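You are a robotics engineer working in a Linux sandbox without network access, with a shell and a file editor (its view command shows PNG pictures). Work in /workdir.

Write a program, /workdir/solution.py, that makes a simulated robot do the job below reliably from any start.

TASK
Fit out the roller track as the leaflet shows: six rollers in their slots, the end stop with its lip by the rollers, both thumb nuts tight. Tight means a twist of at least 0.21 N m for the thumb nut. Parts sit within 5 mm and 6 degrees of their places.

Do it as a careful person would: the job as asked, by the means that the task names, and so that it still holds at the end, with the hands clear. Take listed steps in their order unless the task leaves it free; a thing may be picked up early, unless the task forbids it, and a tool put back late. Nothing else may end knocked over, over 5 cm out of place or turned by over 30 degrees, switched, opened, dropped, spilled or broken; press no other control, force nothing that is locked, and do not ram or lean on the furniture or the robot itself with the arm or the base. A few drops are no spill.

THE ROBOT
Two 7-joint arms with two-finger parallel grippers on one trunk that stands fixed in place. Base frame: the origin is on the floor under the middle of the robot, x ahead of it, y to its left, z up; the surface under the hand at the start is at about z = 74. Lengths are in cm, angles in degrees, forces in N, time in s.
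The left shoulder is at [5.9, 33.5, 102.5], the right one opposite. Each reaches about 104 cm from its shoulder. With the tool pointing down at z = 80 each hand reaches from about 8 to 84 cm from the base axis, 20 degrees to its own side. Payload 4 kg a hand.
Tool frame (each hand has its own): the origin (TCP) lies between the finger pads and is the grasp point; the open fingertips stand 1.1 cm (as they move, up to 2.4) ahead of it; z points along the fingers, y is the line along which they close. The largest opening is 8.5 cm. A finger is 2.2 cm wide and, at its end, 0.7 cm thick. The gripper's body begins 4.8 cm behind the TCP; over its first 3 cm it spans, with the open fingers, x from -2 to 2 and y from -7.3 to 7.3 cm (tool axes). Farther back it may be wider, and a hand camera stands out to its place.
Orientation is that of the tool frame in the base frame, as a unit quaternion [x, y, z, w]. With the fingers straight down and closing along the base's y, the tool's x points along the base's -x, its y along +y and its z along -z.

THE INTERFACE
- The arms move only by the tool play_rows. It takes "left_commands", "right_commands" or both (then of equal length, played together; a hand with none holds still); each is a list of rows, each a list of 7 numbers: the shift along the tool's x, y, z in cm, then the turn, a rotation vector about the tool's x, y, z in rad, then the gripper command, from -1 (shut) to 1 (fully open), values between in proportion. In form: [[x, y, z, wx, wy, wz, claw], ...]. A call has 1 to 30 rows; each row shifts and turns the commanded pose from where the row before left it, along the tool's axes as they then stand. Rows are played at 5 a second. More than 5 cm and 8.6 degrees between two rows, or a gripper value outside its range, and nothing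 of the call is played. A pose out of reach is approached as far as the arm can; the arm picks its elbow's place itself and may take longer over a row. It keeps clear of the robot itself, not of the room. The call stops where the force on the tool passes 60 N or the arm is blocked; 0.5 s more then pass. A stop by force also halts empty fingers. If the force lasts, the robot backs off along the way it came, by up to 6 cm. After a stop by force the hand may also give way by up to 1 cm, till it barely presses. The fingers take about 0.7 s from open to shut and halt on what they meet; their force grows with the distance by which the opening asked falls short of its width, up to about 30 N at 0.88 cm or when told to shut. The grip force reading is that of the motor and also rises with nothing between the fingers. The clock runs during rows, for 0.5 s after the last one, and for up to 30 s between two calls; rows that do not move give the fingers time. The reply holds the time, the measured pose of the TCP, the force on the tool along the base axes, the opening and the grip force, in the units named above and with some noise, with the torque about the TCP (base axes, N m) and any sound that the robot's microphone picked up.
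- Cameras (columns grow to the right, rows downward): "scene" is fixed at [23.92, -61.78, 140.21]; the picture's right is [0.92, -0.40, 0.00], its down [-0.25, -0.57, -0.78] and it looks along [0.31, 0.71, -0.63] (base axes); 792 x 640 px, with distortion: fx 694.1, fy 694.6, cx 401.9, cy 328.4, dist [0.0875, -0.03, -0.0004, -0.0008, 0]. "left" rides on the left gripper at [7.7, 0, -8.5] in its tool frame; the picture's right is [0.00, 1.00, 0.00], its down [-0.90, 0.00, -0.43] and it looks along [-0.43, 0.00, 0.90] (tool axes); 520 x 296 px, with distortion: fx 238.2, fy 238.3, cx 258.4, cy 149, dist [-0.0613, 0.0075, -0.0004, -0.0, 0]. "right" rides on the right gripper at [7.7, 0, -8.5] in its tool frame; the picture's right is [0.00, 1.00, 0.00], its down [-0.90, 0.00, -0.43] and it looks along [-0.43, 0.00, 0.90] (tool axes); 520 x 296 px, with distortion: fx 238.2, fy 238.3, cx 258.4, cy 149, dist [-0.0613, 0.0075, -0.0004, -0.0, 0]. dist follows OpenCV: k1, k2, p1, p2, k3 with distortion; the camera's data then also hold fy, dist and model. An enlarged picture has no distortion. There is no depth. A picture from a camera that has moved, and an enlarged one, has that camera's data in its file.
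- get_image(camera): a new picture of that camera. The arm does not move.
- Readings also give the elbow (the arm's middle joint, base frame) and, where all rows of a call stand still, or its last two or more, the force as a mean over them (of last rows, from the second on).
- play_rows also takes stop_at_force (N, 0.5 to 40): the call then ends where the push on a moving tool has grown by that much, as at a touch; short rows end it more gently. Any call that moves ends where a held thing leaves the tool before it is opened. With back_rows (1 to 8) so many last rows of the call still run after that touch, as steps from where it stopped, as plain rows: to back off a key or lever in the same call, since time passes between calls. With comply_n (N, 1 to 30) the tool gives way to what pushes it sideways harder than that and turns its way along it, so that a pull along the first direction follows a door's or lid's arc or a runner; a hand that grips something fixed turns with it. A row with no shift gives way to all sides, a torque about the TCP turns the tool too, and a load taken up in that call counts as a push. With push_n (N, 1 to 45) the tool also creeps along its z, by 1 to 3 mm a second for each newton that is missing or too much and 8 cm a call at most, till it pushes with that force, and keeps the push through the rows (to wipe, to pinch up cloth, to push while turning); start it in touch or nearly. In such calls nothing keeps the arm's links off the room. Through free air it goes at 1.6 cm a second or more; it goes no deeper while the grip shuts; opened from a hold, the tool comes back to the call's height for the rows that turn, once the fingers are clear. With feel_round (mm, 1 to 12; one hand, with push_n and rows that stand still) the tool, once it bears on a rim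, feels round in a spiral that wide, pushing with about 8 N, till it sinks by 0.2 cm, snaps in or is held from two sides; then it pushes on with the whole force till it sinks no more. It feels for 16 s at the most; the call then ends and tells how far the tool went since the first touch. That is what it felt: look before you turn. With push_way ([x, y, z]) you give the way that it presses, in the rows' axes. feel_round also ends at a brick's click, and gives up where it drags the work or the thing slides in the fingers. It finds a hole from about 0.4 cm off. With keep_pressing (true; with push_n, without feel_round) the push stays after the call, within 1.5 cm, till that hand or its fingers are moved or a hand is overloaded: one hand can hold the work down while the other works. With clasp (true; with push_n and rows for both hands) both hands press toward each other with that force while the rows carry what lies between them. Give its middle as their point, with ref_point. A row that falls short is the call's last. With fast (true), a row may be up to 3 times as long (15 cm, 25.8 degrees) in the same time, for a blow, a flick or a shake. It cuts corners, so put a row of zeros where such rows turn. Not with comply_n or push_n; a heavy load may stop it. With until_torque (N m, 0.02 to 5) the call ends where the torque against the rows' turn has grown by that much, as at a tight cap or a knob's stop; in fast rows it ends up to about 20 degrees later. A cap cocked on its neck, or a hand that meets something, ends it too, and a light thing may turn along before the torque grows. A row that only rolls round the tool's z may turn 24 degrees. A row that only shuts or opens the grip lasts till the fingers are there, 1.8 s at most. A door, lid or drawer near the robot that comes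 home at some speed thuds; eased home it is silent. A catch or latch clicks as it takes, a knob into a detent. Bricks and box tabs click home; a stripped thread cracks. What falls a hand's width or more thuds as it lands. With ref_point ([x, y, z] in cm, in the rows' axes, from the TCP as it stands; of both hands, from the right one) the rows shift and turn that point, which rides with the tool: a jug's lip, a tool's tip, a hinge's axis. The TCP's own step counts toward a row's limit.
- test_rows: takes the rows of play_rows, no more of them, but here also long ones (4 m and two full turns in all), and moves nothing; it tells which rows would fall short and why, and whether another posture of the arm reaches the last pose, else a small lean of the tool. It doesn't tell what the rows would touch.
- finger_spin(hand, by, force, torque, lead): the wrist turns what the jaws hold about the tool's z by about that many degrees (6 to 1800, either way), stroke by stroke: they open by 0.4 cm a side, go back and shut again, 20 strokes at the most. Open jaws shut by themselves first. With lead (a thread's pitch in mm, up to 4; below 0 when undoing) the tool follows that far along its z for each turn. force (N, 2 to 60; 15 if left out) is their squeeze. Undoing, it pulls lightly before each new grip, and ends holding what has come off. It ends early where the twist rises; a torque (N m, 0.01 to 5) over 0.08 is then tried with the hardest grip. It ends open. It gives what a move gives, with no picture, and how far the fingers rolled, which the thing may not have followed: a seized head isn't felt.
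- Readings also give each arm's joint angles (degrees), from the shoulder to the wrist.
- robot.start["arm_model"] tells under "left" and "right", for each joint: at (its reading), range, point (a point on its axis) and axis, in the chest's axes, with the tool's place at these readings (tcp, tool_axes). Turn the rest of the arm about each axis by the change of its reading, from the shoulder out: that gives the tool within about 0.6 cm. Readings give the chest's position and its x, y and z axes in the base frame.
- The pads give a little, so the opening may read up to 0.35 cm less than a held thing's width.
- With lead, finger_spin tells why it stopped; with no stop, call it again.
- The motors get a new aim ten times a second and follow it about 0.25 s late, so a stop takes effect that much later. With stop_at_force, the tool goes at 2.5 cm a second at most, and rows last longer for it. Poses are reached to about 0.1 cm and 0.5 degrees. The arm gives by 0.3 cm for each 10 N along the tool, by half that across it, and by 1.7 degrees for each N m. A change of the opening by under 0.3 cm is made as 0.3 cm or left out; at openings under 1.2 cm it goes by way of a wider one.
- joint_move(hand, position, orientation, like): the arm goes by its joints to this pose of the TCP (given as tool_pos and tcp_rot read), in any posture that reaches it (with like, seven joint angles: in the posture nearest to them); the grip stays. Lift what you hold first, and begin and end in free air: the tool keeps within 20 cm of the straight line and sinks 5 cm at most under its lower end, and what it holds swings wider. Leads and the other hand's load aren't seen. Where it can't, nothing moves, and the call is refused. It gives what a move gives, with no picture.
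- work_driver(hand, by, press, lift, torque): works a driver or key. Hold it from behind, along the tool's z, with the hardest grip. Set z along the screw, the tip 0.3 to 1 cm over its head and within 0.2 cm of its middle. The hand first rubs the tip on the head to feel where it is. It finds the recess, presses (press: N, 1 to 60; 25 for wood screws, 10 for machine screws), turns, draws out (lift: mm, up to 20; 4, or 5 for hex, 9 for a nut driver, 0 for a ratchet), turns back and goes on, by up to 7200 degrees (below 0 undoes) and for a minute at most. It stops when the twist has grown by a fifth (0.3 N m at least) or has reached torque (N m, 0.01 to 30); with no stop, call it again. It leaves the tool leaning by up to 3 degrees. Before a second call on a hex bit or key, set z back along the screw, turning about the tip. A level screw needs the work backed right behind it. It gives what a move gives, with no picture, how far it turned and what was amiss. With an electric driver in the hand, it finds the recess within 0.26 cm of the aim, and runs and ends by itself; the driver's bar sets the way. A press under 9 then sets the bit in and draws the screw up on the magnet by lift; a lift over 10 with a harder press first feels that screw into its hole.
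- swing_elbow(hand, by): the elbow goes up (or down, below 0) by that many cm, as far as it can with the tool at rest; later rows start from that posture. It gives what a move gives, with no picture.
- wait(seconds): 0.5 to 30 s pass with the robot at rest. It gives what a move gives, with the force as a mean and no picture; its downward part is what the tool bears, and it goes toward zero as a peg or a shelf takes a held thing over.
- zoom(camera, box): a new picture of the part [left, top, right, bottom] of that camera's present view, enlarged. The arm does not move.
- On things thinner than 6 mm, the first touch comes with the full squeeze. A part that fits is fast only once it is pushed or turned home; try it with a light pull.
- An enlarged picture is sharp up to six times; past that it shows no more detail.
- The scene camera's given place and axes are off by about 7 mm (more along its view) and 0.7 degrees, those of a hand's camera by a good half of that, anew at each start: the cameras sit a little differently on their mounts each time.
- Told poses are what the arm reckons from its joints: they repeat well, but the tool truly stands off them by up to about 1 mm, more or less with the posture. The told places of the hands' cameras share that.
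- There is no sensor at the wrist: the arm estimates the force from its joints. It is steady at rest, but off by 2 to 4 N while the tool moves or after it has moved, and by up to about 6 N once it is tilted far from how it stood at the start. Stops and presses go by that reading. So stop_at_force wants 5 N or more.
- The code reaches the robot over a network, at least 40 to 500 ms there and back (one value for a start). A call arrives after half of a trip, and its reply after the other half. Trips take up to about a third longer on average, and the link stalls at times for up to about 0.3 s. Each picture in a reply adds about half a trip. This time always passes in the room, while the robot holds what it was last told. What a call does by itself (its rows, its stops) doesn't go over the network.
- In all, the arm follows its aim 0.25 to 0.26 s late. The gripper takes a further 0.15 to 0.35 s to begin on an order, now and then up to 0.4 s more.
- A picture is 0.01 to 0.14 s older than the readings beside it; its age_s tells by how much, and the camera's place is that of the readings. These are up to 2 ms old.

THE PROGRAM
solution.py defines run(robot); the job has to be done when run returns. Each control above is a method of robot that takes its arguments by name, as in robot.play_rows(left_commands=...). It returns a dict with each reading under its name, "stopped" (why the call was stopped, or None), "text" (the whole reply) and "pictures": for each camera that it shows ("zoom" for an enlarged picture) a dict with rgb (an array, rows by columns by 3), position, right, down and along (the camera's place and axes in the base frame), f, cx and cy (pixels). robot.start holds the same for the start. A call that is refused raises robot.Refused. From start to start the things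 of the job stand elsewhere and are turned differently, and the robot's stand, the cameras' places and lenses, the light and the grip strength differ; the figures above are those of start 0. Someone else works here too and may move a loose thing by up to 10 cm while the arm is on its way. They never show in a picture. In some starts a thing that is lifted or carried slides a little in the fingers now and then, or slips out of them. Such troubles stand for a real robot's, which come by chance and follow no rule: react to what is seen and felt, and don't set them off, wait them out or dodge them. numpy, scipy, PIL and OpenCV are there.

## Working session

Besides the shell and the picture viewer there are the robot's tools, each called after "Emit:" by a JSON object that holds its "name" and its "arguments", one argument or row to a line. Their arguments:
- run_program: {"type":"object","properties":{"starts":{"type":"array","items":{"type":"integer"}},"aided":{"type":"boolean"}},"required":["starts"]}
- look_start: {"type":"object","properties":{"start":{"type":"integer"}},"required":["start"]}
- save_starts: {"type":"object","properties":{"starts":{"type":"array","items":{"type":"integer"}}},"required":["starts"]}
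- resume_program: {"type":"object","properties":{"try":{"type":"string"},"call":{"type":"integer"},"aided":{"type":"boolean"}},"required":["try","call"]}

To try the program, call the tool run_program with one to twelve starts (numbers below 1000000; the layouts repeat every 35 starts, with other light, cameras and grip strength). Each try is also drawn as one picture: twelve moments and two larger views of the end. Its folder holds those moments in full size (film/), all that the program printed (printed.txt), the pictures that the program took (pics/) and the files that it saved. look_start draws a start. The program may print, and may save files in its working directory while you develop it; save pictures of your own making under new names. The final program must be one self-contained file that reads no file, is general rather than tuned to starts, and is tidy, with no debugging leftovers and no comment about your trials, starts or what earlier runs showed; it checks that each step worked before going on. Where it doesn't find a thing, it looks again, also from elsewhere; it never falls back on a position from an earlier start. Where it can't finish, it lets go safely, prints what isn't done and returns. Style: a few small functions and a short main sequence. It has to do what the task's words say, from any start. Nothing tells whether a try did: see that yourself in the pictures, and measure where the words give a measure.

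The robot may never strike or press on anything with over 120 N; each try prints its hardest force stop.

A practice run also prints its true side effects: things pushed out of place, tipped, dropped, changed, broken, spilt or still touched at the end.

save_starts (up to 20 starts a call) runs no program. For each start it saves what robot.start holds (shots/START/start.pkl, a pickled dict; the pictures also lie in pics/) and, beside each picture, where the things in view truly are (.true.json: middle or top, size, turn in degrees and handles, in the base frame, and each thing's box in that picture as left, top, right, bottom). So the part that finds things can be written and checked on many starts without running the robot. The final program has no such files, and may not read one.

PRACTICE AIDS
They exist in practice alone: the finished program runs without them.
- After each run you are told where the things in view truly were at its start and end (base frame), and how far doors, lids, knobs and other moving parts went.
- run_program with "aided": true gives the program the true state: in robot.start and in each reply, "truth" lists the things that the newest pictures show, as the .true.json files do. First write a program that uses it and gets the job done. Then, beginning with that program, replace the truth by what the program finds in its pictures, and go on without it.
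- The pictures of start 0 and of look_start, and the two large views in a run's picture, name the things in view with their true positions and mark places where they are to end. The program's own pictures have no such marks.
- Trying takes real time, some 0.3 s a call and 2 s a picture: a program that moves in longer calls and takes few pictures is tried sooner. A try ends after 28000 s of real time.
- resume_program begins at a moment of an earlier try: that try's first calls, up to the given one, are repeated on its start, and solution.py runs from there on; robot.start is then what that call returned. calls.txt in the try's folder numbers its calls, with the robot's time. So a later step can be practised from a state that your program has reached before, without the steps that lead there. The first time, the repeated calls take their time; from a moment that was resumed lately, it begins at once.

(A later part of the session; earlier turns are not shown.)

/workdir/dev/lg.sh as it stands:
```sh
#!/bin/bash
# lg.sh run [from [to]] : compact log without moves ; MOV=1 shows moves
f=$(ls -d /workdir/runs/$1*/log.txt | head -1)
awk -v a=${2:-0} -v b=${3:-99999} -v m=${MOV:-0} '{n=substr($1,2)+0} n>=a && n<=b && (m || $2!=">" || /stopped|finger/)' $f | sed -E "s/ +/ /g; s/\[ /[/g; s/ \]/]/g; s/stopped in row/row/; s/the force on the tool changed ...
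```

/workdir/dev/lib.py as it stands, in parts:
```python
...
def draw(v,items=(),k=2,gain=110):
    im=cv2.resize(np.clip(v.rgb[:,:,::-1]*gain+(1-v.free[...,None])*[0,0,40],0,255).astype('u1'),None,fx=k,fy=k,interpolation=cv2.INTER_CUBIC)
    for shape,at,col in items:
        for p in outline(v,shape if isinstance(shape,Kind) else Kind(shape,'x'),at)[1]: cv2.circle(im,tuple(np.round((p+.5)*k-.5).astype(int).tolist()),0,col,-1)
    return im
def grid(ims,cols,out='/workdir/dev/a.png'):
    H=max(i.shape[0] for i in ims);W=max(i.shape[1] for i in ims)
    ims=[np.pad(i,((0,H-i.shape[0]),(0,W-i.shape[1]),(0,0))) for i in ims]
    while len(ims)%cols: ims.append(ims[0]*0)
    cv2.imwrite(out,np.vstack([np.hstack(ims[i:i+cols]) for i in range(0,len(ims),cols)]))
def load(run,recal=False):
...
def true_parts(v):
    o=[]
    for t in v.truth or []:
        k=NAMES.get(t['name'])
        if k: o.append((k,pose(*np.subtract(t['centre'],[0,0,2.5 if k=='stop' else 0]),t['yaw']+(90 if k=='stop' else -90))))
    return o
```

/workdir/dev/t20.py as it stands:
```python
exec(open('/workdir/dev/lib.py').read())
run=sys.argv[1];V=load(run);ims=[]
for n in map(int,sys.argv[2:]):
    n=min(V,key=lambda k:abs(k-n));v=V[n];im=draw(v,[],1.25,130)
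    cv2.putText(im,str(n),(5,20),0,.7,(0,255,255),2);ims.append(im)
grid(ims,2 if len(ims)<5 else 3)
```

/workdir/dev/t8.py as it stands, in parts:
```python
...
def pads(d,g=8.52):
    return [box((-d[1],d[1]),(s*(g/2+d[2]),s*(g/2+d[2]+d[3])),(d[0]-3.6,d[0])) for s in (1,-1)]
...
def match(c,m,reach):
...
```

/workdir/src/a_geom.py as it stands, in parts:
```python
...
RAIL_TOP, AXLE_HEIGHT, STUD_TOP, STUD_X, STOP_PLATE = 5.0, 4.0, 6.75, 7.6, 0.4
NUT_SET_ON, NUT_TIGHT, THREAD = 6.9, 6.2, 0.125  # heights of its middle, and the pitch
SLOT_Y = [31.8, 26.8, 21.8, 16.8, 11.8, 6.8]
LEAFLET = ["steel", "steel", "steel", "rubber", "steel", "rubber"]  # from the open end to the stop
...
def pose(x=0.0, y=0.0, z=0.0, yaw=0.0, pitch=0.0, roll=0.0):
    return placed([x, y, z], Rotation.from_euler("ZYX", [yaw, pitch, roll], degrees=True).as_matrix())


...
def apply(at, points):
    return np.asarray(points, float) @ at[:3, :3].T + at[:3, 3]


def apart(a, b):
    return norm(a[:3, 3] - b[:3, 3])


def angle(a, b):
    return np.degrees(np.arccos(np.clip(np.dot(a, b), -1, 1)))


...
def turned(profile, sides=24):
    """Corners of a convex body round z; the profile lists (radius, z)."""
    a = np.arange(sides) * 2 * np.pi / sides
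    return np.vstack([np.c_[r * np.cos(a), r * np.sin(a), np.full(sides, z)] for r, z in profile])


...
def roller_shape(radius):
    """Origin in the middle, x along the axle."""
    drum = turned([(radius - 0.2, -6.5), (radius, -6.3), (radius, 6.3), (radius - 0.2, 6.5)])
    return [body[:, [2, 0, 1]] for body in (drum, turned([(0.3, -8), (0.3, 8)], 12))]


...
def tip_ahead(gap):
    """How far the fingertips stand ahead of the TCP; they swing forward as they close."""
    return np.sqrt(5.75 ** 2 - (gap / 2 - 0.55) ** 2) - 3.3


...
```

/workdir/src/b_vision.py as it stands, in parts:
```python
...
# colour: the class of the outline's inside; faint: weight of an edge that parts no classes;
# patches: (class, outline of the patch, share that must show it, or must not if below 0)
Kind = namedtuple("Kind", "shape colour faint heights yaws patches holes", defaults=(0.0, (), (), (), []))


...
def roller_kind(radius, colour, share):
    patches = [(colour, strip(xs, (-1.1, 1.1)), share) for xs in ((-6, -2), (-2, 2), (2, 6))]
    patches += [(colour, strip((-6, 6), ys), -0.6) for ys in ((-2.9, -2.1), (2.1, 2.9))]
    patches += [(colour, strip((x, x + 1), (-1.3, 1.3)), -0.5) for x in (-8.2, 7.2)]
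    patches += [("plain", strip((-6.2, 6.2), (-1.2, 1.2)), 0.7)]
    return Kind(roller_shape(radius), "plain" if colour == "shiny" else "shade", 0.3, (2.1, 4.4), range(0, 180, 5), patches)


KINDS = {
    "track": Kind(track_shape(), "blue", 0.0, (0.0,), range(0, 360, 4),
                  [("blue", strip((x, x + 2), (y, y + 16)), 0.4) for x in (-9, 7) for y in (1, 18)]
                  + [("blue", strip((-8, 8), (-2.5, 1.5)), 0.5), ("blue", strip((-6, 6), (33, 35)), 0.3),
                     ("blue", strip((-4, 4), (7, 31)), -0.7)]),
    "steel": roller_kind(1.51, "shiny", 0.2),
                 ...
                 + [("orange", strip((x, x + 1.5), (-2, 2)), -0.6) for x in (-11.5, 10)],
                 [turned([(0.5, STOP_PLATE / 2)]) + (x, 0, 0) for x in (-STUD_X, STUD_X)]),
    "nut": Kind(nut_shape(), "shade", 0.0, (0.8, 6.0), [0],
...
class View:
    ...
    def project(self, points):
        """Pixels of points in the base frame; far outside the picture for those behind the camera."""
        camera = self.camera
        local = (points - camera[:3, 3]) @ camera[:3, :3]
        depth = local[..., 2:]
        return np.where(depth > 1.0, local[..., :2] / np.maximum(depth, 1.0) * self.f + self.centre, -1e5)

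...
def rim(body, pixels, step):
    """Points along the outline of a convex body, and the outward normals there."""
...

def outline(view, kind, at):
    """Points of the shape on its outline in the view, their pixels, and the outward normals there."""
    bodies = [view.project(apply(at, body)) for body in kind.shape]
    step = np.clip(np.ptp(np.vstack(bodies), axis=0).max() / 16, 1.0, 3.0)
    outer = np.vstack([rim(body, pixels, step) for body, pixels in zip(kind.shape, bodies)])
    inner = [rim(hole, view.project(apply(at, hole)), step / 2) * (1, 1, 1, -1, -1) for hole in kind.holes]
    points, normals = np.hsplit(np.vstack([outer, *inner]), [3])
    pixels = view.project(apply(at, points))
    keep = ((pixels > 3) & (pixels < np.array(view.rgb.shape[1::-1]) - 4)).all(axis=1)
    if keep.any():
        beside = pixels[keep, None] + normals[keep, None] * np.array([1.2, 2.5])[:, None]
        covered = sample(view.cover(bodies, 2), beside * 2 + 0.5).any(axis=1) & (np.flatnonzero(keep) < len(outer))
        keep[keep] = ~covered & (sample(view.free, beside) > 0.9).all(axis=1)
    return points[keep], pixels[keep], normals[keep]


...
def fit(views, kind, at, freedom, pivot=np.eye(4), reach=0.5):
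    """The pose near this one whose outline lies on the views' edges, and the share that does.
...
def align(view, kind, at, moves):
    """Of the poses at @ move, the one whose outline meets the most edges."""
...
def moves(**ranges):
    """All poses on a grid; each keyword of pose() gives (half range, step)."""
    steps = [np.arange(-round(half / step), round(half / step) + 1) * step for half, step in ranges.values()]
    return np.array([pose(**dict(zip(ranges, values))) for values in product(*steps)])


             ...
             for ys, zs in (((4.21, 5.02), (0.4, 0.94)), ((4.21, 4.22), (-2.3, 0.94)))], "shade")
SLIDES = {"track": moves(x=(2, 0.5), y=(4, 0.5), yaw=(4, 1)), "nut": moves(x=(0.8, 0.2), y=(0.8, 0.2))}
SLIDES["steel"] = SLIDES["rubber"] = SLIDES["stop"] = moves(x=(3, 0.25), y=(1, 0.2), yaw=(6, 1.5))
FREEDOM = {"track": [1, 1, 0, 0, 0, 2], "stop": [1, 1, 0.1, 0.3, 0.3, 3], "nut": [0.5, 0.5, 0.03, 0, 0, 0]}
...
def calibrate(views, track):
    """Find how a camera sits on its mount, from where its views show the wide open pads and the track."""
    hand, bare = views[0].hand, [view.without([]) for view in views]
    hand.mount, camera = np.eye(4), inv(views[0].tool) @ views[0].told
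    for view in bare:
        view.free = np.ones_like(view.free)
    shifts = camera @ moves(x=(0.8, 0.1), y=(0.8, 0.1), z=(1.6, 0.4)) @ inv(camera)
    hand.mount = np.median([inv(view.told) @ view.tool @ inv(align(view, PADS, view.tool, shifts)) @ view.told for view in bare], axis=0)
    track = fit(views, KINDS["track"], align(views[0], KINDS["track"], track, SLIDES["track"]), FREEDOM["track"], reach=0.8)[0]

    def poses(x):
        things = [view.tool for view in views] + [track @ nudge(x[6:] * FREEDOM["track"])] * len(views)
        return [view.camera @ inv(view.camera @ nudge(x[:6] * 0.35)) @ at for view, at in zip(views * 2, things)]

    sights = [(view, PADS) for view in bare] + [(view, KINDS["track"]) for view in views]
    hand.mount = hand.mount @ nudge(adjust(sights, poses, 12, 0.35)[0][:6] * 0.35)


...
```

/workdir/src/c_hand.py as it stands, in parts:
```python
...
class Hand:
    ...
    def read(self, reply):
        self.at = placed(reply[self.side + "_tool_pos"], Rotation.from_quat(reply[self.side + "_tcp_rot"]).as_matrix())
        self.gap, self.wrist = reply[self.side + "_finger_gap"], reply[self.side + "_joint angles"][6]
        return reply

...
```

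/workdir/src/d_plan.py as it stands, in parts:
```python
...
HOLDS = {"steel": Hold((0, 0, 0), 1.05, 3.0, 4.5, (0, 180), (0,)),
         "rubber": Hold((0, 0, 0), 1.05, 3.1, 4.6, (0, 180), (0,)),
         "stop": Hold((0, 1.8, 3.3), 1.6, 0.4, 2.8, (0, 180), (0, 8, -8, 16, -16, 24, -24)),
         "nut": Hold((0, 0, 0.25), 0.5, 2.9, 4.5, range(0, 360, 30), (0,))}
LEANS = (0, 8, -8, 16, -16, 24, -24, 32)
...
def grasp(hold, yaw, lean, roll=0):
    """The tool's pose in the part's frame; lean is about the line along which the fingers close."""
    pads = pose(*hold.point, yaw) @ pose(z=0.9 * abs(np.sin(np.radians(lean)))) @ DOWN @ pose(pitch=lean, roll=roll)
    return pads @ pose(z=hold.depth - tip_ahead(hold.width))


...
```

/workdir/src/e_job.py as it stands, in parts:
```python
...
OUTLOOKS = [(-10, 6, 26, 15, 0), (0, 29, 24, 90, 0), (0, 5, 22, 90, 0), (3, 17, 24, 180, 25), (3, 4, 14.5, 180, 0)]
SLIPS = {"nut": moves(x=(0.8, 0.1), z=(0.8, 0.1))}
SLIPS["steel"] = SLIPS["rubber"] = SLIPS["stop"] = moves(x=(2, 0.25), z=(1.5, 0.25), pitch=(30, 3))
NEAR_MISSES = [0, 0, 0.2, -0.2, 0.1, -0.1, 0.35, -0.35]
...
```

View /workdir/dev/a.png

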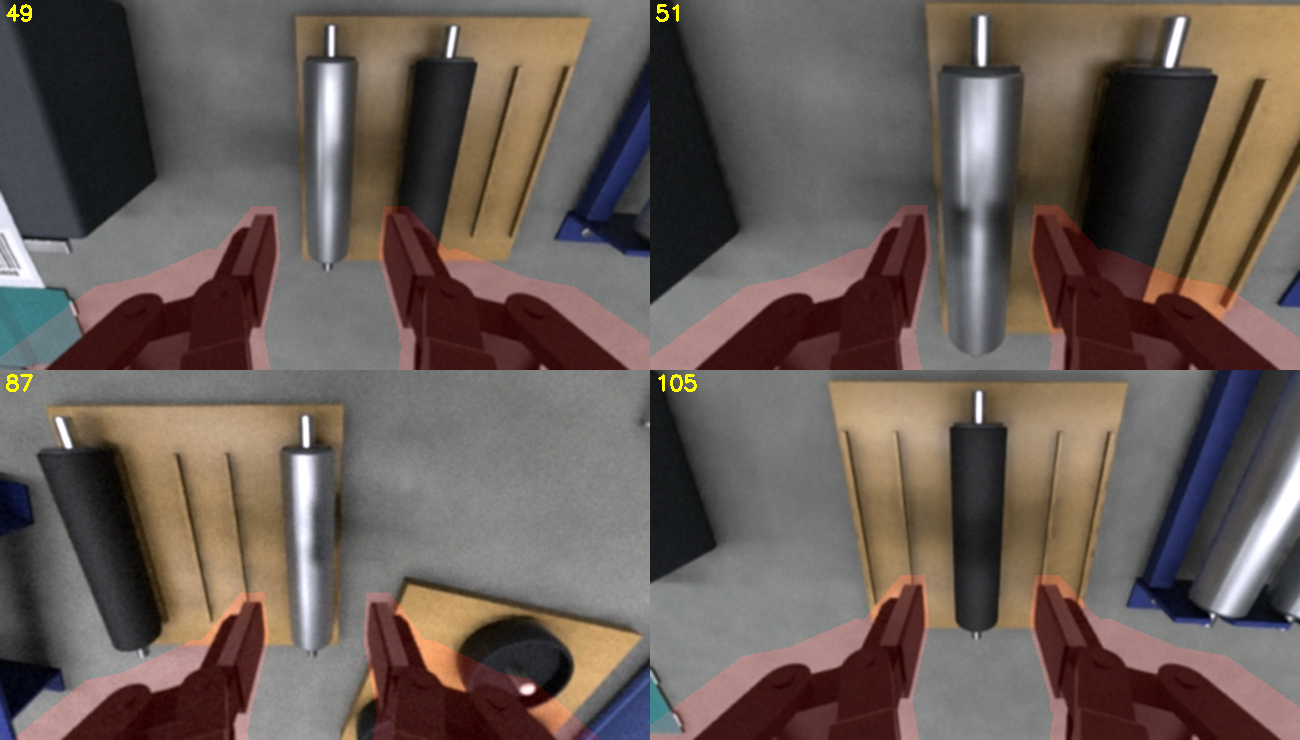

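```bash
cd /workdir && cat > dev/t25.py <<'EOF'
exec(open('/workdir/dev/lib.py').read())
import re
E={}
for d in sorted(glob.glob('/workdir/runs/014*')):
    run=d.split('/')[-1];V=load(run);L=open(d+'/log.txt').read().split('\n')
    for i,l in enumerate(L):
        if 'PLAN' not in l: continue
        ms=[re.match(r'\[(\d+)\] measure (\w+) \[([^]]*)\].*true (\[.*\])',x) for x in L[i+1:i+12]];ms=[m for m in ms if m][:2]
        if len(ms)<2: continue
        name=ms[0][2];at=pose(*np.array(ms[0][3].split(),float));true=np.array(eval(ms[0][4]))-[0,0,2.5*(name=='stop')]
        v=[V[int(m[1])] for m in ms];fr=np.array(FREEDOM[name]);fr[2]=.5
        a=fit(v[:1],KINDS[name],at,fr,reach=.3)[0];b=fit(v,KINDS[name],a,fr,reach=.25)[0];c=fit(v[1:],KINDS[name],a,fr,reach=.25)[0]
        E.setdefault(name,[]).append(np.r_[at[:3,3]-true,a[:3,3]-true,b[:3,3]-true,c[:3,3]-true])
for k,e in E.items():
    e=np.array(e);print(k,len(e));print(' mean',e.mean(0));print(' sd  ',e.std(0));print(' max ',abs(e).max(0))
EOF
python3 dev/t25.py
```

```text
steel 23
 mean [-0.04  0.01 -0.2  -0.04  0.   -0.15 -0.03 -0.   -0.1  -0.03 -0.   -0.1 ]
 sd   [0.07 0.05 0.24 0.06 0.05 0.07 0.06 0.04 0.05 0.06 0.04 0.05]
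 max  [0.18 0.11 0.74 0.18 0.11 0.28 0.17 0.09 0.22 0.16 0.09 0.18]
rubber 8
 mean [-0.06  0.01 -0.15 -0.07  0.01 -0.17 -0.05  0.01 -0.08 -0.05  0.01 -0.07]
 sd   [0.03 0.05 0.08 0.03 0.05 0.08 0.03 0.04 0.07 0.04 0.03 0.07]
 max  [0.12 0.1  0.28 0.11 0.09 0.3  0.1  0.05 0.16 0.11 0.04 0.14]
stop 4
 mean [-0.    0.05 -0.04 -0.    0.05 -0.05  0.    0.05 -0.06  0.    0.05 -0.06]
 sd   [0.03 0.05 0.04 0.04 0.05 0.07 0.03 0.06 0.08 0.03 0.06 0.07]
 max  [0.06 0.1  0.07 0.07 0.1  0.12 0.05 0.11 0.15 0.04 0.12 0.15]
nut 11
 mean [-0.    0.01 -0.05 -0.02 -0.01 -0.15 -0.01 -0.   -0.06 -0.02 -0.01 -0.09]
 sd   [0.04 0.04 0.04 0.06 0.04 0.06 0.05 0.04 0.06 0.07 0.06 0.05]
 max  [0.08 0.1  0.12 0.12 0.08 0.25 0.09 0.09 0.17 0.15 0.13 0.18]
```

```bash
cd /workdir && cat > dev/t26.py <<'EOF'
exec(open('/workdir/dev/lib.py').read())
ims=[]
for a in sys.argv[1:]:
    run,ns=a.split(':');V=load(run)
    for n in map(int,ns.split(',')):
        v=V[min(V,key=lambda k:abs(k-n))]
        im=draw(v,[(KINDS[k],at,(0,255,0)) for k,at in true_parts(v) if apart(at,v.tool)<4],4,170)[:420,840:1240].copy()
        cv2.putText(im,f'{run[-2:]} {v.n}',(5,20),0,.7,(0,255,255),2);ims.append(im)
grid(ims,4)
EOF
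python3 dev/t26.py 014_start76:121,123,127,159 014_start72:111,113,55,60
```

```text
(no output)
```

View /workdir/dev/a.png

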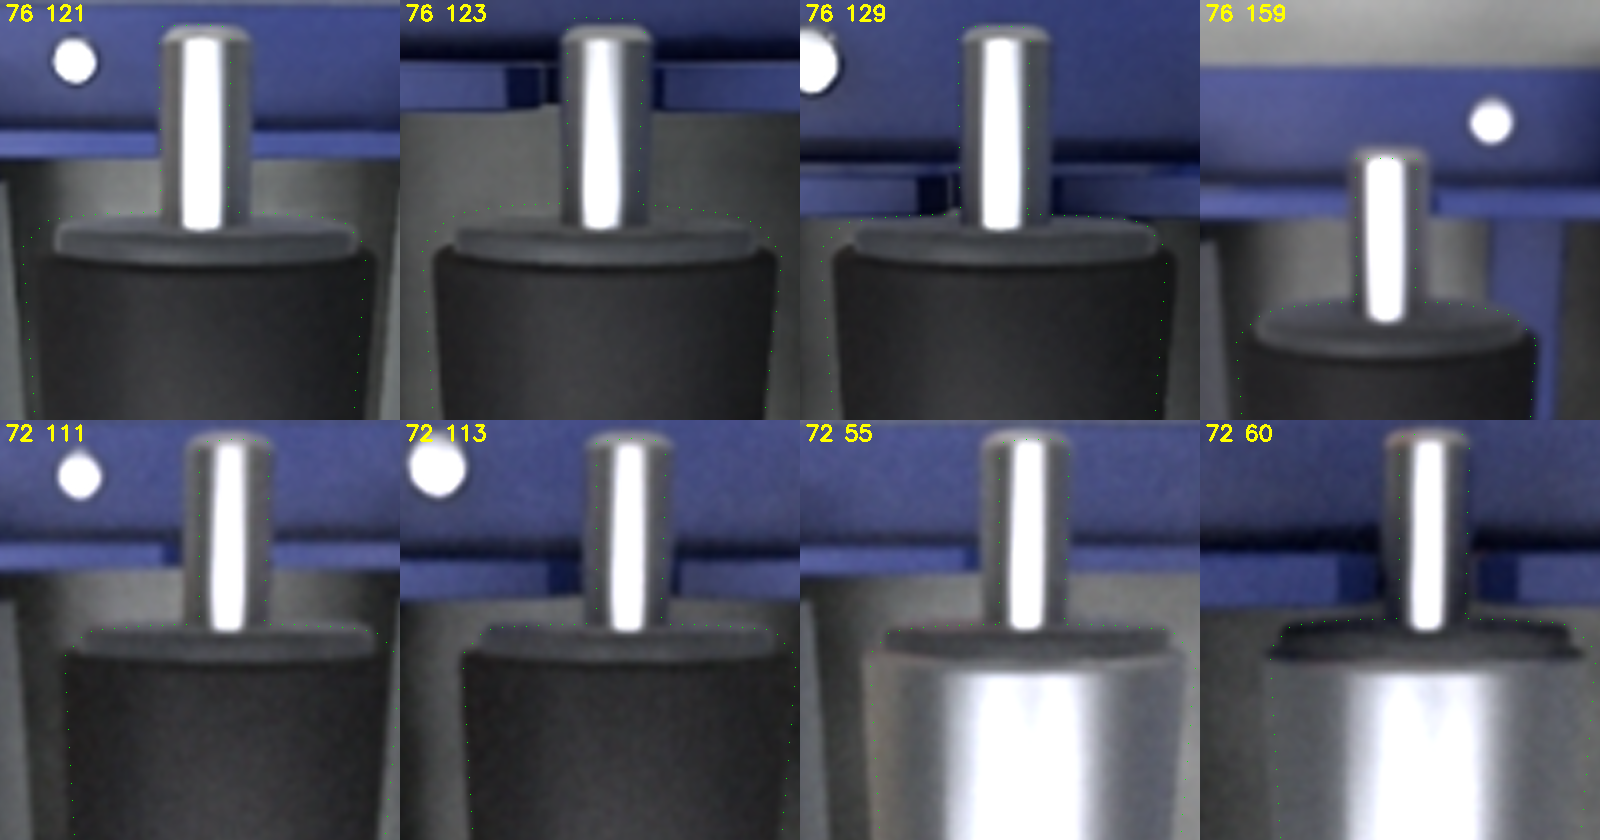

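```bash
cd /workdir && grep -E "sight|slip|held" runs/008_start70/log.txt | head -5 | cut -c1-250; grep -nE "^\[(35[5-9]|36[0-9])\]" runs/008_start70/log.txt | cut -c1-230 | sed -E 's/ +/ /g' | head -30; python3 - <<'EOF'
import pickle
d=pickle.load(open('/workdir/runs/008_start70/log.pkl','rb'))
print(len(d['pics']), d['hands']['left'][0].round(2))
EOF
```

```text
[127] sight nut slip [ 0.02 -0.01  0.02 -0.01 -0.33  0.01] goal [ 0.01 -0.01  0.07  0.04] miss [-0.   -0.05  2.83  0.11] sh [0.73 0.72 0.94] ERR [-0.12 -0.   -0.04] 0.0 true [45.5, -2.9, 77.9] tilt 1
[129] sight nut slip [ 0.01 -0.01  0.04 -0.01 -0.43  0.02] goal [ 0.01 -0.05  0.02  0.03] miss [-0.06  0.02  0.97  0.19] sh [0.49 0.49 0.84] ERR [-0.14  0.01 -0.05] 0.0 true [45.6, -2.9, 76.0] tilt 1
[133] sight nut slip [-0.01 -0.03  0.06 -0.01 -0.55  0.03] goal [ 0.04 -0.01 -0.01  0.01] miss [-0.01  0.02 -0.22 -0.41] sh [0.42 0.39 0.84] ERR [-0.1   0.1  -0.08] 0.0 true [45.6, -3.0, 74.8] tilt 1
[145] sight steel slip [ 0.02  0.01 -0.02 -0.31 -0.32  0.02] goal [ 0.04  0.07 -0.03  0.02] miss [0.08 0.12 3.64 0.27] sh [0.73 0.73 0.65] ERR [-0.03 -0.02  0.08] 0.4 true [59.9, 22.9, 81.7] tilt 90
[147] sight steel slip [ 0.05 -0.03 -0.07 -0.22 -0.96  0.01] goal [ 0.04  0.11 -0.05  0.08] miss [ 0.01  0.01  1.82 -0.49] sh [0.68 0.68 0.59] ERR [-0.08  0.04  0.24] 0.4 true [60.0, 23.0, 79.7] tilt 90
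329:[355] > play_r r 12 t=832.0 [ 54.32 -16.74 86.47 -176.53 0.82 -15.73] gap 4.73 F [-0.5, 0.1, -0.7] Tz -0.05 q7 -51.9 
330:[356] measure rubber [ 54.47 -17.05 75.7 3.38 2.05 -0.01] sh 0.86 [0.86 0.85] ERR [-0.23 -0.05 -0.6 ] 0.4 true [54.7, -17.0, 76.3] tilt 90
331:[357] > play_r r 12 {'stop_at_force': 10} t=836.8 [ 54.12 -17.14 78.83 -176.54 0.64 -13.66] gap 4.73 F [0.6, -0.3, 0.2] Tz 0.05 q7 -58.7 
332:[358] measure rubber [ 54.76 -17.01 75.93 3.38 0.72 -0. ] sh 0.78 [0.78 0.78] ERR [ 0.06 -0.01 -0.37] 0.4 true [54.7, -17.0, 76.3] tilt 90
333:[359] > play_r r 3 {'stop_at_force': 10} t=838.9 [ 54.24 -16.99 77.64 -176.65 1.13 -15.14] gap 4.73 F [-0.1, -0.9, 0.6] Tz -0.03 q7 -62.4 
334:[360] > play_r r 2 t=840.5 [ 54.23 -17. 77.64 -176.65 1.13 -15.14] gap 3.2 F [-0.6, -1.5, 1.4] Tz -0.04 q7 -62.4 
335:[361] > play_r r 12 t=843.8 [ 59.59 -2.03 83.55 -179.77 -0.08 -16.1 ] gap 3.03 F [-1.4, -0.4, -1.5] Tz 0.09 q7 -62.5 
336:[362] sight rubber slip [ 0.71 0.01 1. 0.1 -21.98 -0.07] goal [ 0.06 0.05 -0.24 0.06] miss [ 0.28 0. 3.16 21.54] sh [0.4 0.88 0.68] ERR [-0.09 0.06 -0.49] 4.0 true [60.4, -2.1, 81.6] tilt 115
337:[363] > play_r r 7 t=846.7 [ 58.45 -2.06 81.71 179.88 -0.04 -37.7 ] gap 3.03 F [-0.2, -0.9, -2.7] Tz 0.07 q7 -116.5 
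338:[364] sight rubber slip [ 0.8 0.02 0.98 -0.17 -23.39 0.06] goal [ 0.04 0.03 -0.31 0.24] miss [ 0.04 -0.02 1.89 1.56] sh [0.85 0.86 0.82] ERR [ 0.03 0.02 -0.43] 1.0 true [60.0, -2.1, 80.2] tilt 93
339:[365] > play_r r 2 t=848.6 [ 58.33 -2.06 81.46 -179.64 0.36 -39.15] gap 3.03 F [-1.5, 0.0, -3.1] Tz -0.09 q7 -126.6 
340:[366] > play_r r 8 {'stop_at_force': 6} t=851.1 [ 58.28 -1.94 79.55 -179.76 0.32 -39.73] gap 3.03 F [-0.5, 0.2, -0.7] Tz 0.22 q7 -141.5 
341:[367] sight rubber slip [ 0.99 0.01 0.96 -0.27 -25.76 0.11] goal [ 0.01 0.08 -0.3 0.21] miss [ 0.04 0.07 -0.11 1.9 ] sh [0.72 0.72 0.81] ERR [ 0.1 0.06 -0.31] 0.5 true [59.9, -2.0, 78.1] tilt 91
342:[368] > play_r r 2 t=853.4 [ 58.34 -2.04 79.42 -179.88 0.39 -39.15] gap 3.88 F [-1.3, -1.0, -0.9] Tz 0.18 q7 -140.0 
343:[369] > play_r r 8 t=855.9 [ 58.34 -2.08 87.5 -179.88 0.39 -39.15] gap 3.88 F [-0.8, -1.5, -2.3] Tz 0.16 q7 -104.4 
314 [[ 1.    0.   -0.   -0.05]
 [-0.    1.    0.01 -0.09]
 [ 0.   -0.01  1.    0.45]
 [ 0.    0.    0.    1.  ]]
```

```bash
cd /workdir && cat > dev/t27.py <<'EOF'
import pickle,sys,glob,numpy as np
# true movements of things, by picture
for run in sys.argv[1:]:
  for f in sorted(glob.glob(f'/workdir/runs/{run}*/log.pkl')):
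    d=pickle.load(open(f,'rb'));last={};print(f.split('/')[-2])
    for p in d['pics']:
        for t in p['truth'] or []:
            if t['name'] in('steel roller','rubber roller','end stop','thumb nut'): continue
            L=last.setdefault(t['name'],[]);c=np.array(t['centre'])
            k=min(range(len(L)),key=lambda k:np.linalg.norm(L[k][0]-c),default=None)
            if k is None or np.linalg.norm(L[k][0]-c)>(12 if t['name']=='roller board' else 4): L.append((c,p['n'],t['yaw']));continue
            if np.linalg.norm(L[k][0]-c)>.25: print('  ',t['name'],'between',L[k][1],p['n'],L[k][0],'->',c,'yaw',L[k][2],t['yaw'])
            L[k]=(c,p['n'],t['yaw'])
EOF
python3 dev/t27.py 014 008; MOV=1 dev/lg.sh 014_start71 67 92 | cut -c1-170
```

```text
014_start71
[67] measure steel [60.15 18.1 77.96 .01 -.04 -.] sh .74 [.74 .74] ERR [.05 .1 -.04] .0 true [60.1, 18.0, 78.0] tilt 90
[67] PLAN steel right final cost 14.7 take [57. -23. 78. -163. 2. -8.] give [60. 13. 79. 180. 0 -8.]
[68] > play_r r 2 t=154.2 [38.11 -42.04 100.02 -90.16 .16 -.] gap 4.52 F [-.6, -1.2, -.1] Tz -.02 q7 84.6 
[69] > play_r l 18 t=158.5 [38.02 41.96 99.98 90.16 .08 .08] gap 3.77 F [.7, -1.0, -1.5] Tz -.06 q7 98.3 
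[70] > play_r r 17 t=162.6 [56.93 -22.92 85.74 -162.7 2.34 -7.77] gap 4.52 F [.3, -.1, .4] Tz .02 q7 -16.5 
[71] measure steel [57.11 -22.86 76.26 16.73 -.03 .] sh .84 [.84 .84] ERR [.01 -.06 -.04] -.3 true [57.1, -22.8, 76.3] tilt 90
[72] > play_r r 11 {saf: 10} t=166.5 [56.91 -22.92 79.12 -163.06 2.3 -7.66] gap 4.52 F [-1.1, -.8, -1.2] Tz .08 q7 -20.3 
[73] measure steel [57.11 -22.87 76.22 17.02 -.08 -.] sh .70 [.7 .7] ERR [.01 -.07 -.08] .0 true [57.1, -22.8, 76.3] tilt 90
[74] > play_r r 4 {saf: 10} t=168.4 [56.95 -22.9 77.64 -163.06 2.3 -7.66] gap 4.52 F [-1.8, -.2, -.3] Tz .14 q7 -21.0 
[75] > play_r r 2 t=170.3 [56.95 -22.86 77.68 -163.06 2.3 -7.66] gap 2.95 F [-2.2, .7, .3] Tz .18 q7 -21.0 
[76] > play_r r 17 t=174.4 [60.07 13.01 88.55 179.89 .22 -7.8] gap 2.93 F [-1.0, .0, -3.0] Tz -.03 q7 -50.6 
[77] sight steel slip [.07 0 .01 -.01 .23 .] goal [-.05 -.08 . .01] miss [.32 .06 9.11 -.03] sh [.78 .78 .87] ERR [.13 .02 .01] -.1 true [60.2, 13.0, 87.1] tilt 90
[78] > play_r r 9 t=177.3 [59.74 12.93 82.38 179.77 .1 -7.8] gap 2.93 F [-1.3, .3, -2.8] Tz .07 q7 -52.8 
[79] sight steel slip [.26 -.01 .02 -.05 -.04 .01] goal [-.05 -.05 . .06] miss [.17 -.04 2.96 .25] sh [.69 .69 .68] ERR [.28 .04 .06] -.2 true [59.9, 12.9, 80.9] tilt 90
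[80] > play_r r 2 t=178.9 [59.56 12.91 82.46 179.77 -.59 -8.15] gap 2.93 F [-1.5, .1, -2.9] Tz .02 q7 -53.2 
[81] > play_r r 2 t=179.9 [59.63 13.03 82.46 -179.89 .35 -8.02] gap 2.93 F [-.9, -.8, -3.3] Tz .02 q7 -52.7 
[82] > play_r r 2 t=181.0 [59.5 12.96 82.36 -179.89 .24 -8.02] gap 2.93 F [-1.2, -.5, -2.9] Tz .05 q7 -52.9 
[83] > play_r r 2 t=182.1 [59.56 12.98 82.43 179.66 -.48 -8.26] gap 2.93 F [-.5, -.7, -2.1] Tz .1 q7 -53.4 
[84] > play_r r 13 {saf: 7} t=185.4 [59.58 13.04 79.43 -179.89 .01 -8.14] gap 2.93 F [-1.1, -.6, 2.3] Tz .1 q7 -53.6 
[85] sight steel slip [.52 -.01 .01 -.07 -.29 .01] goal [-.06 .01 . .04] miss [.28 .01 .06 .15] sh [.55 .62 .47] ERR [.48 .05 .06] .2 true [59.8, 13.0, 78.0] tilt 90
[86] > play_r r 2 t=188.2 [59.56 13.02 79.45 -179.89 -.11 -8.02] gap 3.68 F [-.5, .3, -.7] Tz .0 q7 -53.6 
[87] > play_r r 8 t=190.4 [59.56 12.91 87.14 -179.89 -.11 -8.02] gap 3.68 F [-1.1, .1, -1.3] Tz -.05 q7 -51.1 
[88] measure steel [59.75 13.04 77.95 .02 -.05 -.] sh .64 [.59 .64] ERR [.05 .04 -.05] .0 true [59.7, 13.0, 78.0] tilt 90
[88] PLAN steel right final cost 13.7 take [59. -29. 77. -163. 0 .] give [60. 3. 79. 180. . .]
[89] > play_r r 2 t=192.3 [59.56 12.89 87.11 -179.89 -.11 -8.02] gap 4.48 F [-1.1, .1, -1.3] Tz -.05 q7 -51.1 
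[90] > play_r r 17 t=196.3 [58.81 -29.24 84.39 -162.75 .34 .05] gap 4.44 F [-1.1, .2, -.7] Tz -.01 q7 -4.8 
[91] measure steel [59.27 -27.3 75.3 19.16 .03 -.] sh .00 [. .1] ERR [-.13 -3.9 -1.5] 11.2 true [59.4, -23.4, 76.8] tilt 90
[91] SETBACK in pick the part is not where it was
[92] > play_r r 2 t=197.8 [58.82 -29.24 84.42 -162.75 .34 .05] gap 4.44 F [-1.0, .2, -.6] Tz .0 q7 -4.8 Traceback (most recent call last):
  File "/workdir/dev/t27.py", line 11, in <module>
    if k is None or np.linalg.norm(L[k][0]-c)>(12 if t['name']=='roller board' else 4): L.append((c,p['n'],t['yaw']));continue
                                                                                                           ~^^^^^^^
KeyError: 'yaw'
```

```bash
cd /workdir && sed -i "s/t\['yaw'\]/t.get('yaw')/g" dev/t27.py && python3 dev/t27.py 014 008; python3 dev/t20.py 014_start71 71 73 77 91
```

```text
014_start71
   roller board between 73 77 [ 57.1 -22.8  74.6] -> [ 58.  -16.9  77.7] yaw -73.0 -82.0
014_start72
014_start73
014_start74
   roller board between 116 122 [59.9  5.3 79.6] -> [60.   5.6 79.6] yaw -91.0 -91.0
014_start75
   roller board between 219 223 [ 73.3 -25.9  74.6] -> [ 72.9 -25.7  74.6] yaw -94.0 -94.0
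014_start76
008_start45
008_start70
   roller board between 358 362 [ 55.2 -23.2  74.6] -> [ 53.5 -24.2  74.6] yaw -86.0 -82.0
```

View /workdir/dev/a.png

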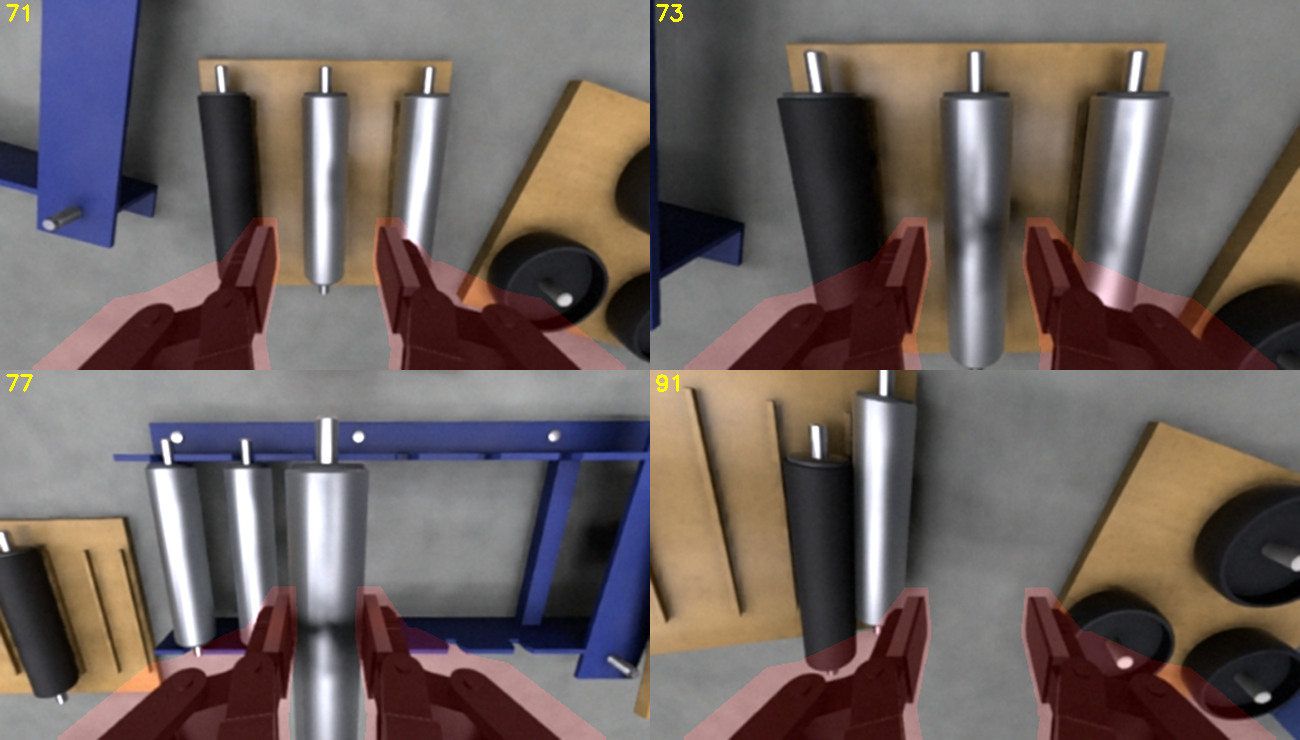

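```bash
cd /workdir && python3 - <<'EOF'
import re
p='src/a_geom.py';s=open(p).read()
s=s.replace('''    drum = turned([(radius - 0.2, -6.5), (radius, -6.3), (radius, 6.3), (radius - 0.2, 6.5)])
    return [body[:, [2, 0, 1]] for body in (drum, turned([(0.3, -8), (0.3, 8)], 12))]
''','''    return [turned([(r, -half), (r, half)], sides)[:, [2, 0, 1]]
            for r, half, sides in ((radius, DRUM_END, 24), (1.35, 6.5, 24), (0.4, 8, 12))]
''')
s=s.replace("SLOT_Y = [","DRUM_END = 6.25\nSLOT_Y = [",1)
open(p,'w').write(s)
p='src/b_vision.py';s=open(p).read()
s=s.replace('''# patches: (class, outline of the patch, share that must show it, or must not if below 0)
Kind = namedtuple("Kind", "shape colour faint heights yaws patches holes", defaults=(0.0, (), (), (), []))
''','''# patches: (class, outline of the patch, share that must show it, or must not if below 0);
# seams: edges within the outline, each as its points and as points beside them on the outer side
Kind = namedtuple("Kind", "shape colour faint heights yaws patches seams", defaults=(0.0, (), (), (), ()))
''')
s=s.replace('''    return Kind(roller_shape(radius), "plain" if colour == "shiny" else "shade", 0.3, (2.1, 4.4), range(0, 180, 5), patches)
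''','''    crown = turned([(radius, DRUM_END)], 96)[8:41, [2, 0, 1]]
    seams = [(crown * (side, 1, 1), crown * (side * 1.01, 1, 1)) for side in (1, -1)]
    return Kind(roller_shape(radius), "plain" if colour == "shiny" else "shade", 0.3, (2.1, 4.4), range(0, 180, 5), patches, seams)
''')
s=s.replace('''[turned([(0.5, STOP_PLATE / 2)]) + (x, 0, 0) for x in (-STUD_X, STUD_X)]),''','''[[turned([(r, STOP_PLATE / 2)]) + (x, 0, 0) for r in (0.5, 0.4)] for x in (-STUD_X, STUD_X)]),''')
s=s.replace('''def outline(view''','''def seam(view, at, points, beside, step):
    """Points along an edge within the outline, and the outward normals there."""
    pixels = view.project(apply(at, points))
    normals = view.project(apply(at, beside)) - pixels
    every = int(step / max(norm(np.diff(pixels, axis=0), axis=1).mean(), 0.1)) + 1
    return np.c_[points, normals / (norm(normals, axis=1)[:, None] + 1e-9)][::every]


def outline(view''')
s=s.replace('''    inner = [rim(hole, view.project(apply(at, hole)), step / 2) * (1, 1, 1, -1, -1) for hole in kind.holes]
''','''    inner = [seam(view, at, points, beside, step / 2) for points, beside in kind.seams]
''')
s=s.replace('''    """All poses on a grid; each keyword of pose() gives (half range, step)."""
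    steps = [np.arange(-round(half / step), round(half / step) + 1) * step for half, step in ranges.values()]
''','''    """All poses on a grid; each keyword of pose() gives (from, to, step)."""
    steps = [np.arange(low, high + step / 2, step) for low, high, step in ranges.values()]
''')
s=s.replace('''moves(x=(2, 0.5), y=(4, 0.5), yaw=(4, 1)), "nut": moves(x=(0.8, 0.2), y=(0.8, 0.2))}''','''moves(x=(-2, 2, 0.5), y=(-4, 4, 0.5), yaw=(-4, 4, 1)), "nut": moves(x=(-0.8, 0.8, 0.2), y=(-0.8, 0.8, 0.2))}''')
s=s.replace('''moves(x=(3, 0.25), y=(1, 0.2), yaw=(6, 1.5))''','''moves(x=(-3, 3, 0.25), y=(-1, 1, 0.2), yaw=(-6, 6, 1.5))''')
s=s.replace('''moves(x=(0.8, 0.1), y=(0.8, 0.1), z=(1.6, 0.4))''','''moves(x=(-0.8, 0.8, 0.1), y=(-0.8, 0.8, 0.1), z=(-1.6, 1.6, 0.4))''')
open(p,'w').write(s)
p='src/e_job.py';s=open(p).read()
s=s.replace('''moves(x=(0.8, 0.1), z=(0.8, 0.1))''','''moves(x=(-0.8, 0.8, 0.1), z=(0, 0.8, 0.1))''')
s=s.replace('''moves(x=(2, 0.25), z=(1.5, 0.25), pitch=(30, 3))''','''moves(x=(-2, 2, 0.25), z=(0, 1.5, 0.25), pitch=(-30, 30, 3))''')
open(p,'w').write(s)
EOF
cat > dev/t28.py <<'EOF'
# offline replay of the in-grip fit
exec(open('/workdir/dev/lib.py').read())
import re
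old=dict(HOLDS);old['steel']=HOLDS['steel']._replace(depth=1.05);old['rubber']=HOLDS['rubber']._replace(depth=1.05)
D=[]
for d in sorted(glob.glob('/workdir/runs/014*')):
    run=d.split('/')[-1];V=load(run);nom=None
    for l in open(d+'/log.txt'):
        if 'PLAN' in l: nom=None
        if m:=re.match(r'\[(\d+)\] sight (\w+) .*true (\[.*\]) tilt',l):
            v=V[int(m[1])];name=m[2];true=min((at for k,at in true_parts(v) if k==name),key=lambda a:apart(a,v.tool))
            if nom is None:
                nom=min((inv(grasp(old[name],y,le)) for y in old[name].yaws for le in LEANS),key=lambda h:angle((v.tool@h)[:3,2],[0,0,1])+(angle((v.tool@h)[:3,1],true[:3,1]) if name=='stop' else 0))
                if name=='stop': nom=min((inv(grasp(old[name],y,le)) for y in old[name].yaws for le in LEANS),key=lambda h:angle((v.tool@h)[:3,2],[0,0,1])+angle((v.tool@h)[:3,1],[0,1,0]))
            D.append((run,v,name,nom,true))
def test(label,kinds):
    E={}
    for run,v,name,held,true in D:
        kind,hold=kinds[name],old[name];pads=inv(held)@pose(z=tip_ahead(hold.width)-hold.depth)
        starts=v.tool@held,align(v,kind,v.tool@held,pads@SLIPS[name]@inv(pads))
        fits=[fit([v],kind,s,[0.15,0.02,0.06,0.1,0.6*(name!='nut'),0.1],pads,0.3) for s in starts]
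        mid=lambda a:apply(a,[0,0,2.5*(name=='stop')])
        e=[v.tool[:3,:3].T@(mid(a)-mid(true)) for a in (starts[0],fits[0][0],fits[1][0])]
        E.setdefault(name,[]).append(np.r_[e[0][[0,2]],e[1][[0,2]],e[2][[0,2]],fits[0][1],fits[1][1]-fits[0][1]])
        if abs(e[1]).max()>.25 or (abs(e[2]).max()>.25 and fits[1][1]>fits[0][1]) or fits[0][1]<.45: print('   ',run,v.n,name,E[name][-1])
    for k,e in E.items():
        e=np.array(e);print(label,k,len(e),'mean',e.mean(0),'sd',e.std(0),'max',abs(e).max(0)[:6])
if __name__=='__main__':
    test('seams',KINDS)
    test('none',{k:v._replace(seams=()) for k,v in KINDS.items()})
EOF
python3 dev/t28.py
```

```text
seams steel 80 mean [-0.02 -0.03 -0.   -0.02  0.03  0.11  0.76 -0.04] sd [0.07 0.08 0.05 0.07 0.14 0.29 0.08 0.12] max [0.19 0.22 0.11 0.19 0.73 1.51]
seams rubber 28 mean [-0.04 -0.01  0.08 -0.02  0.02  0.01  0.71  0.02] sd [0.06 0.07 0.04 0.06 0.07 0.14 0.07 0.05] max [0.16 0.13 0.17 0.13 0.21 0.45]
seams stop 12 mean [ 0.03 -0.01  0.01  0.02  0.    0.04  0.93 -0.  ] sd [0.06 0.1  0.05 0.08 0.05 0.09 0.04 0.01] max [0.13 0.15 0.11 0.15 0.11 0.18]
seams nut 47 mean [-0.01  0.03 -0.07  0.06 -0.14  0.15  0.84 -0.01] sd [0.04 0.03 0.04 0.04 0.08 0.11 0.13 0.04] max [0.11 0.09 0.17 0.13 0.41 0.44]
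none steel 80 mean [-0.02 -0.03 -0.01 -0.02 -0.    0.06  0.81 -0.02] sd [0.07 0.08 0.05 0.07 0.08 0.24 0.1  0.1 ] max [0.19 0.22 0.16 0.18 0.35 1.51]
none rubber 28 mean [-0.04 -0.01 -0.04 -0.02 -0.04 -0.02  0.8   0.  ] sd [0.06 0.07 0.05 0.06 0.05 0.06 0.08 0.  ] max [0.16 0.13 0.16 0.13 0.16 0.13]
none stop 12 mean [ 0.03 -0.01  0.03  0.02  0.03  0.04  0.99 -0.  ] sd [0.06 0.1  0.05 0.08 0.05 0.07 0.02 0.01] max [0.13 0.15 0.15 0.16 0.15 0.16]
none nut 47 mean [-0.01  0.03 -0.07  0.06 -0.14  0.15  0.84 -0.01] sd [0.04 0.03 0.04 0.04 0.08 0.11 0.13 0.04] max [0.11 0.09 0.17 0.13 0.41 0.44]
```

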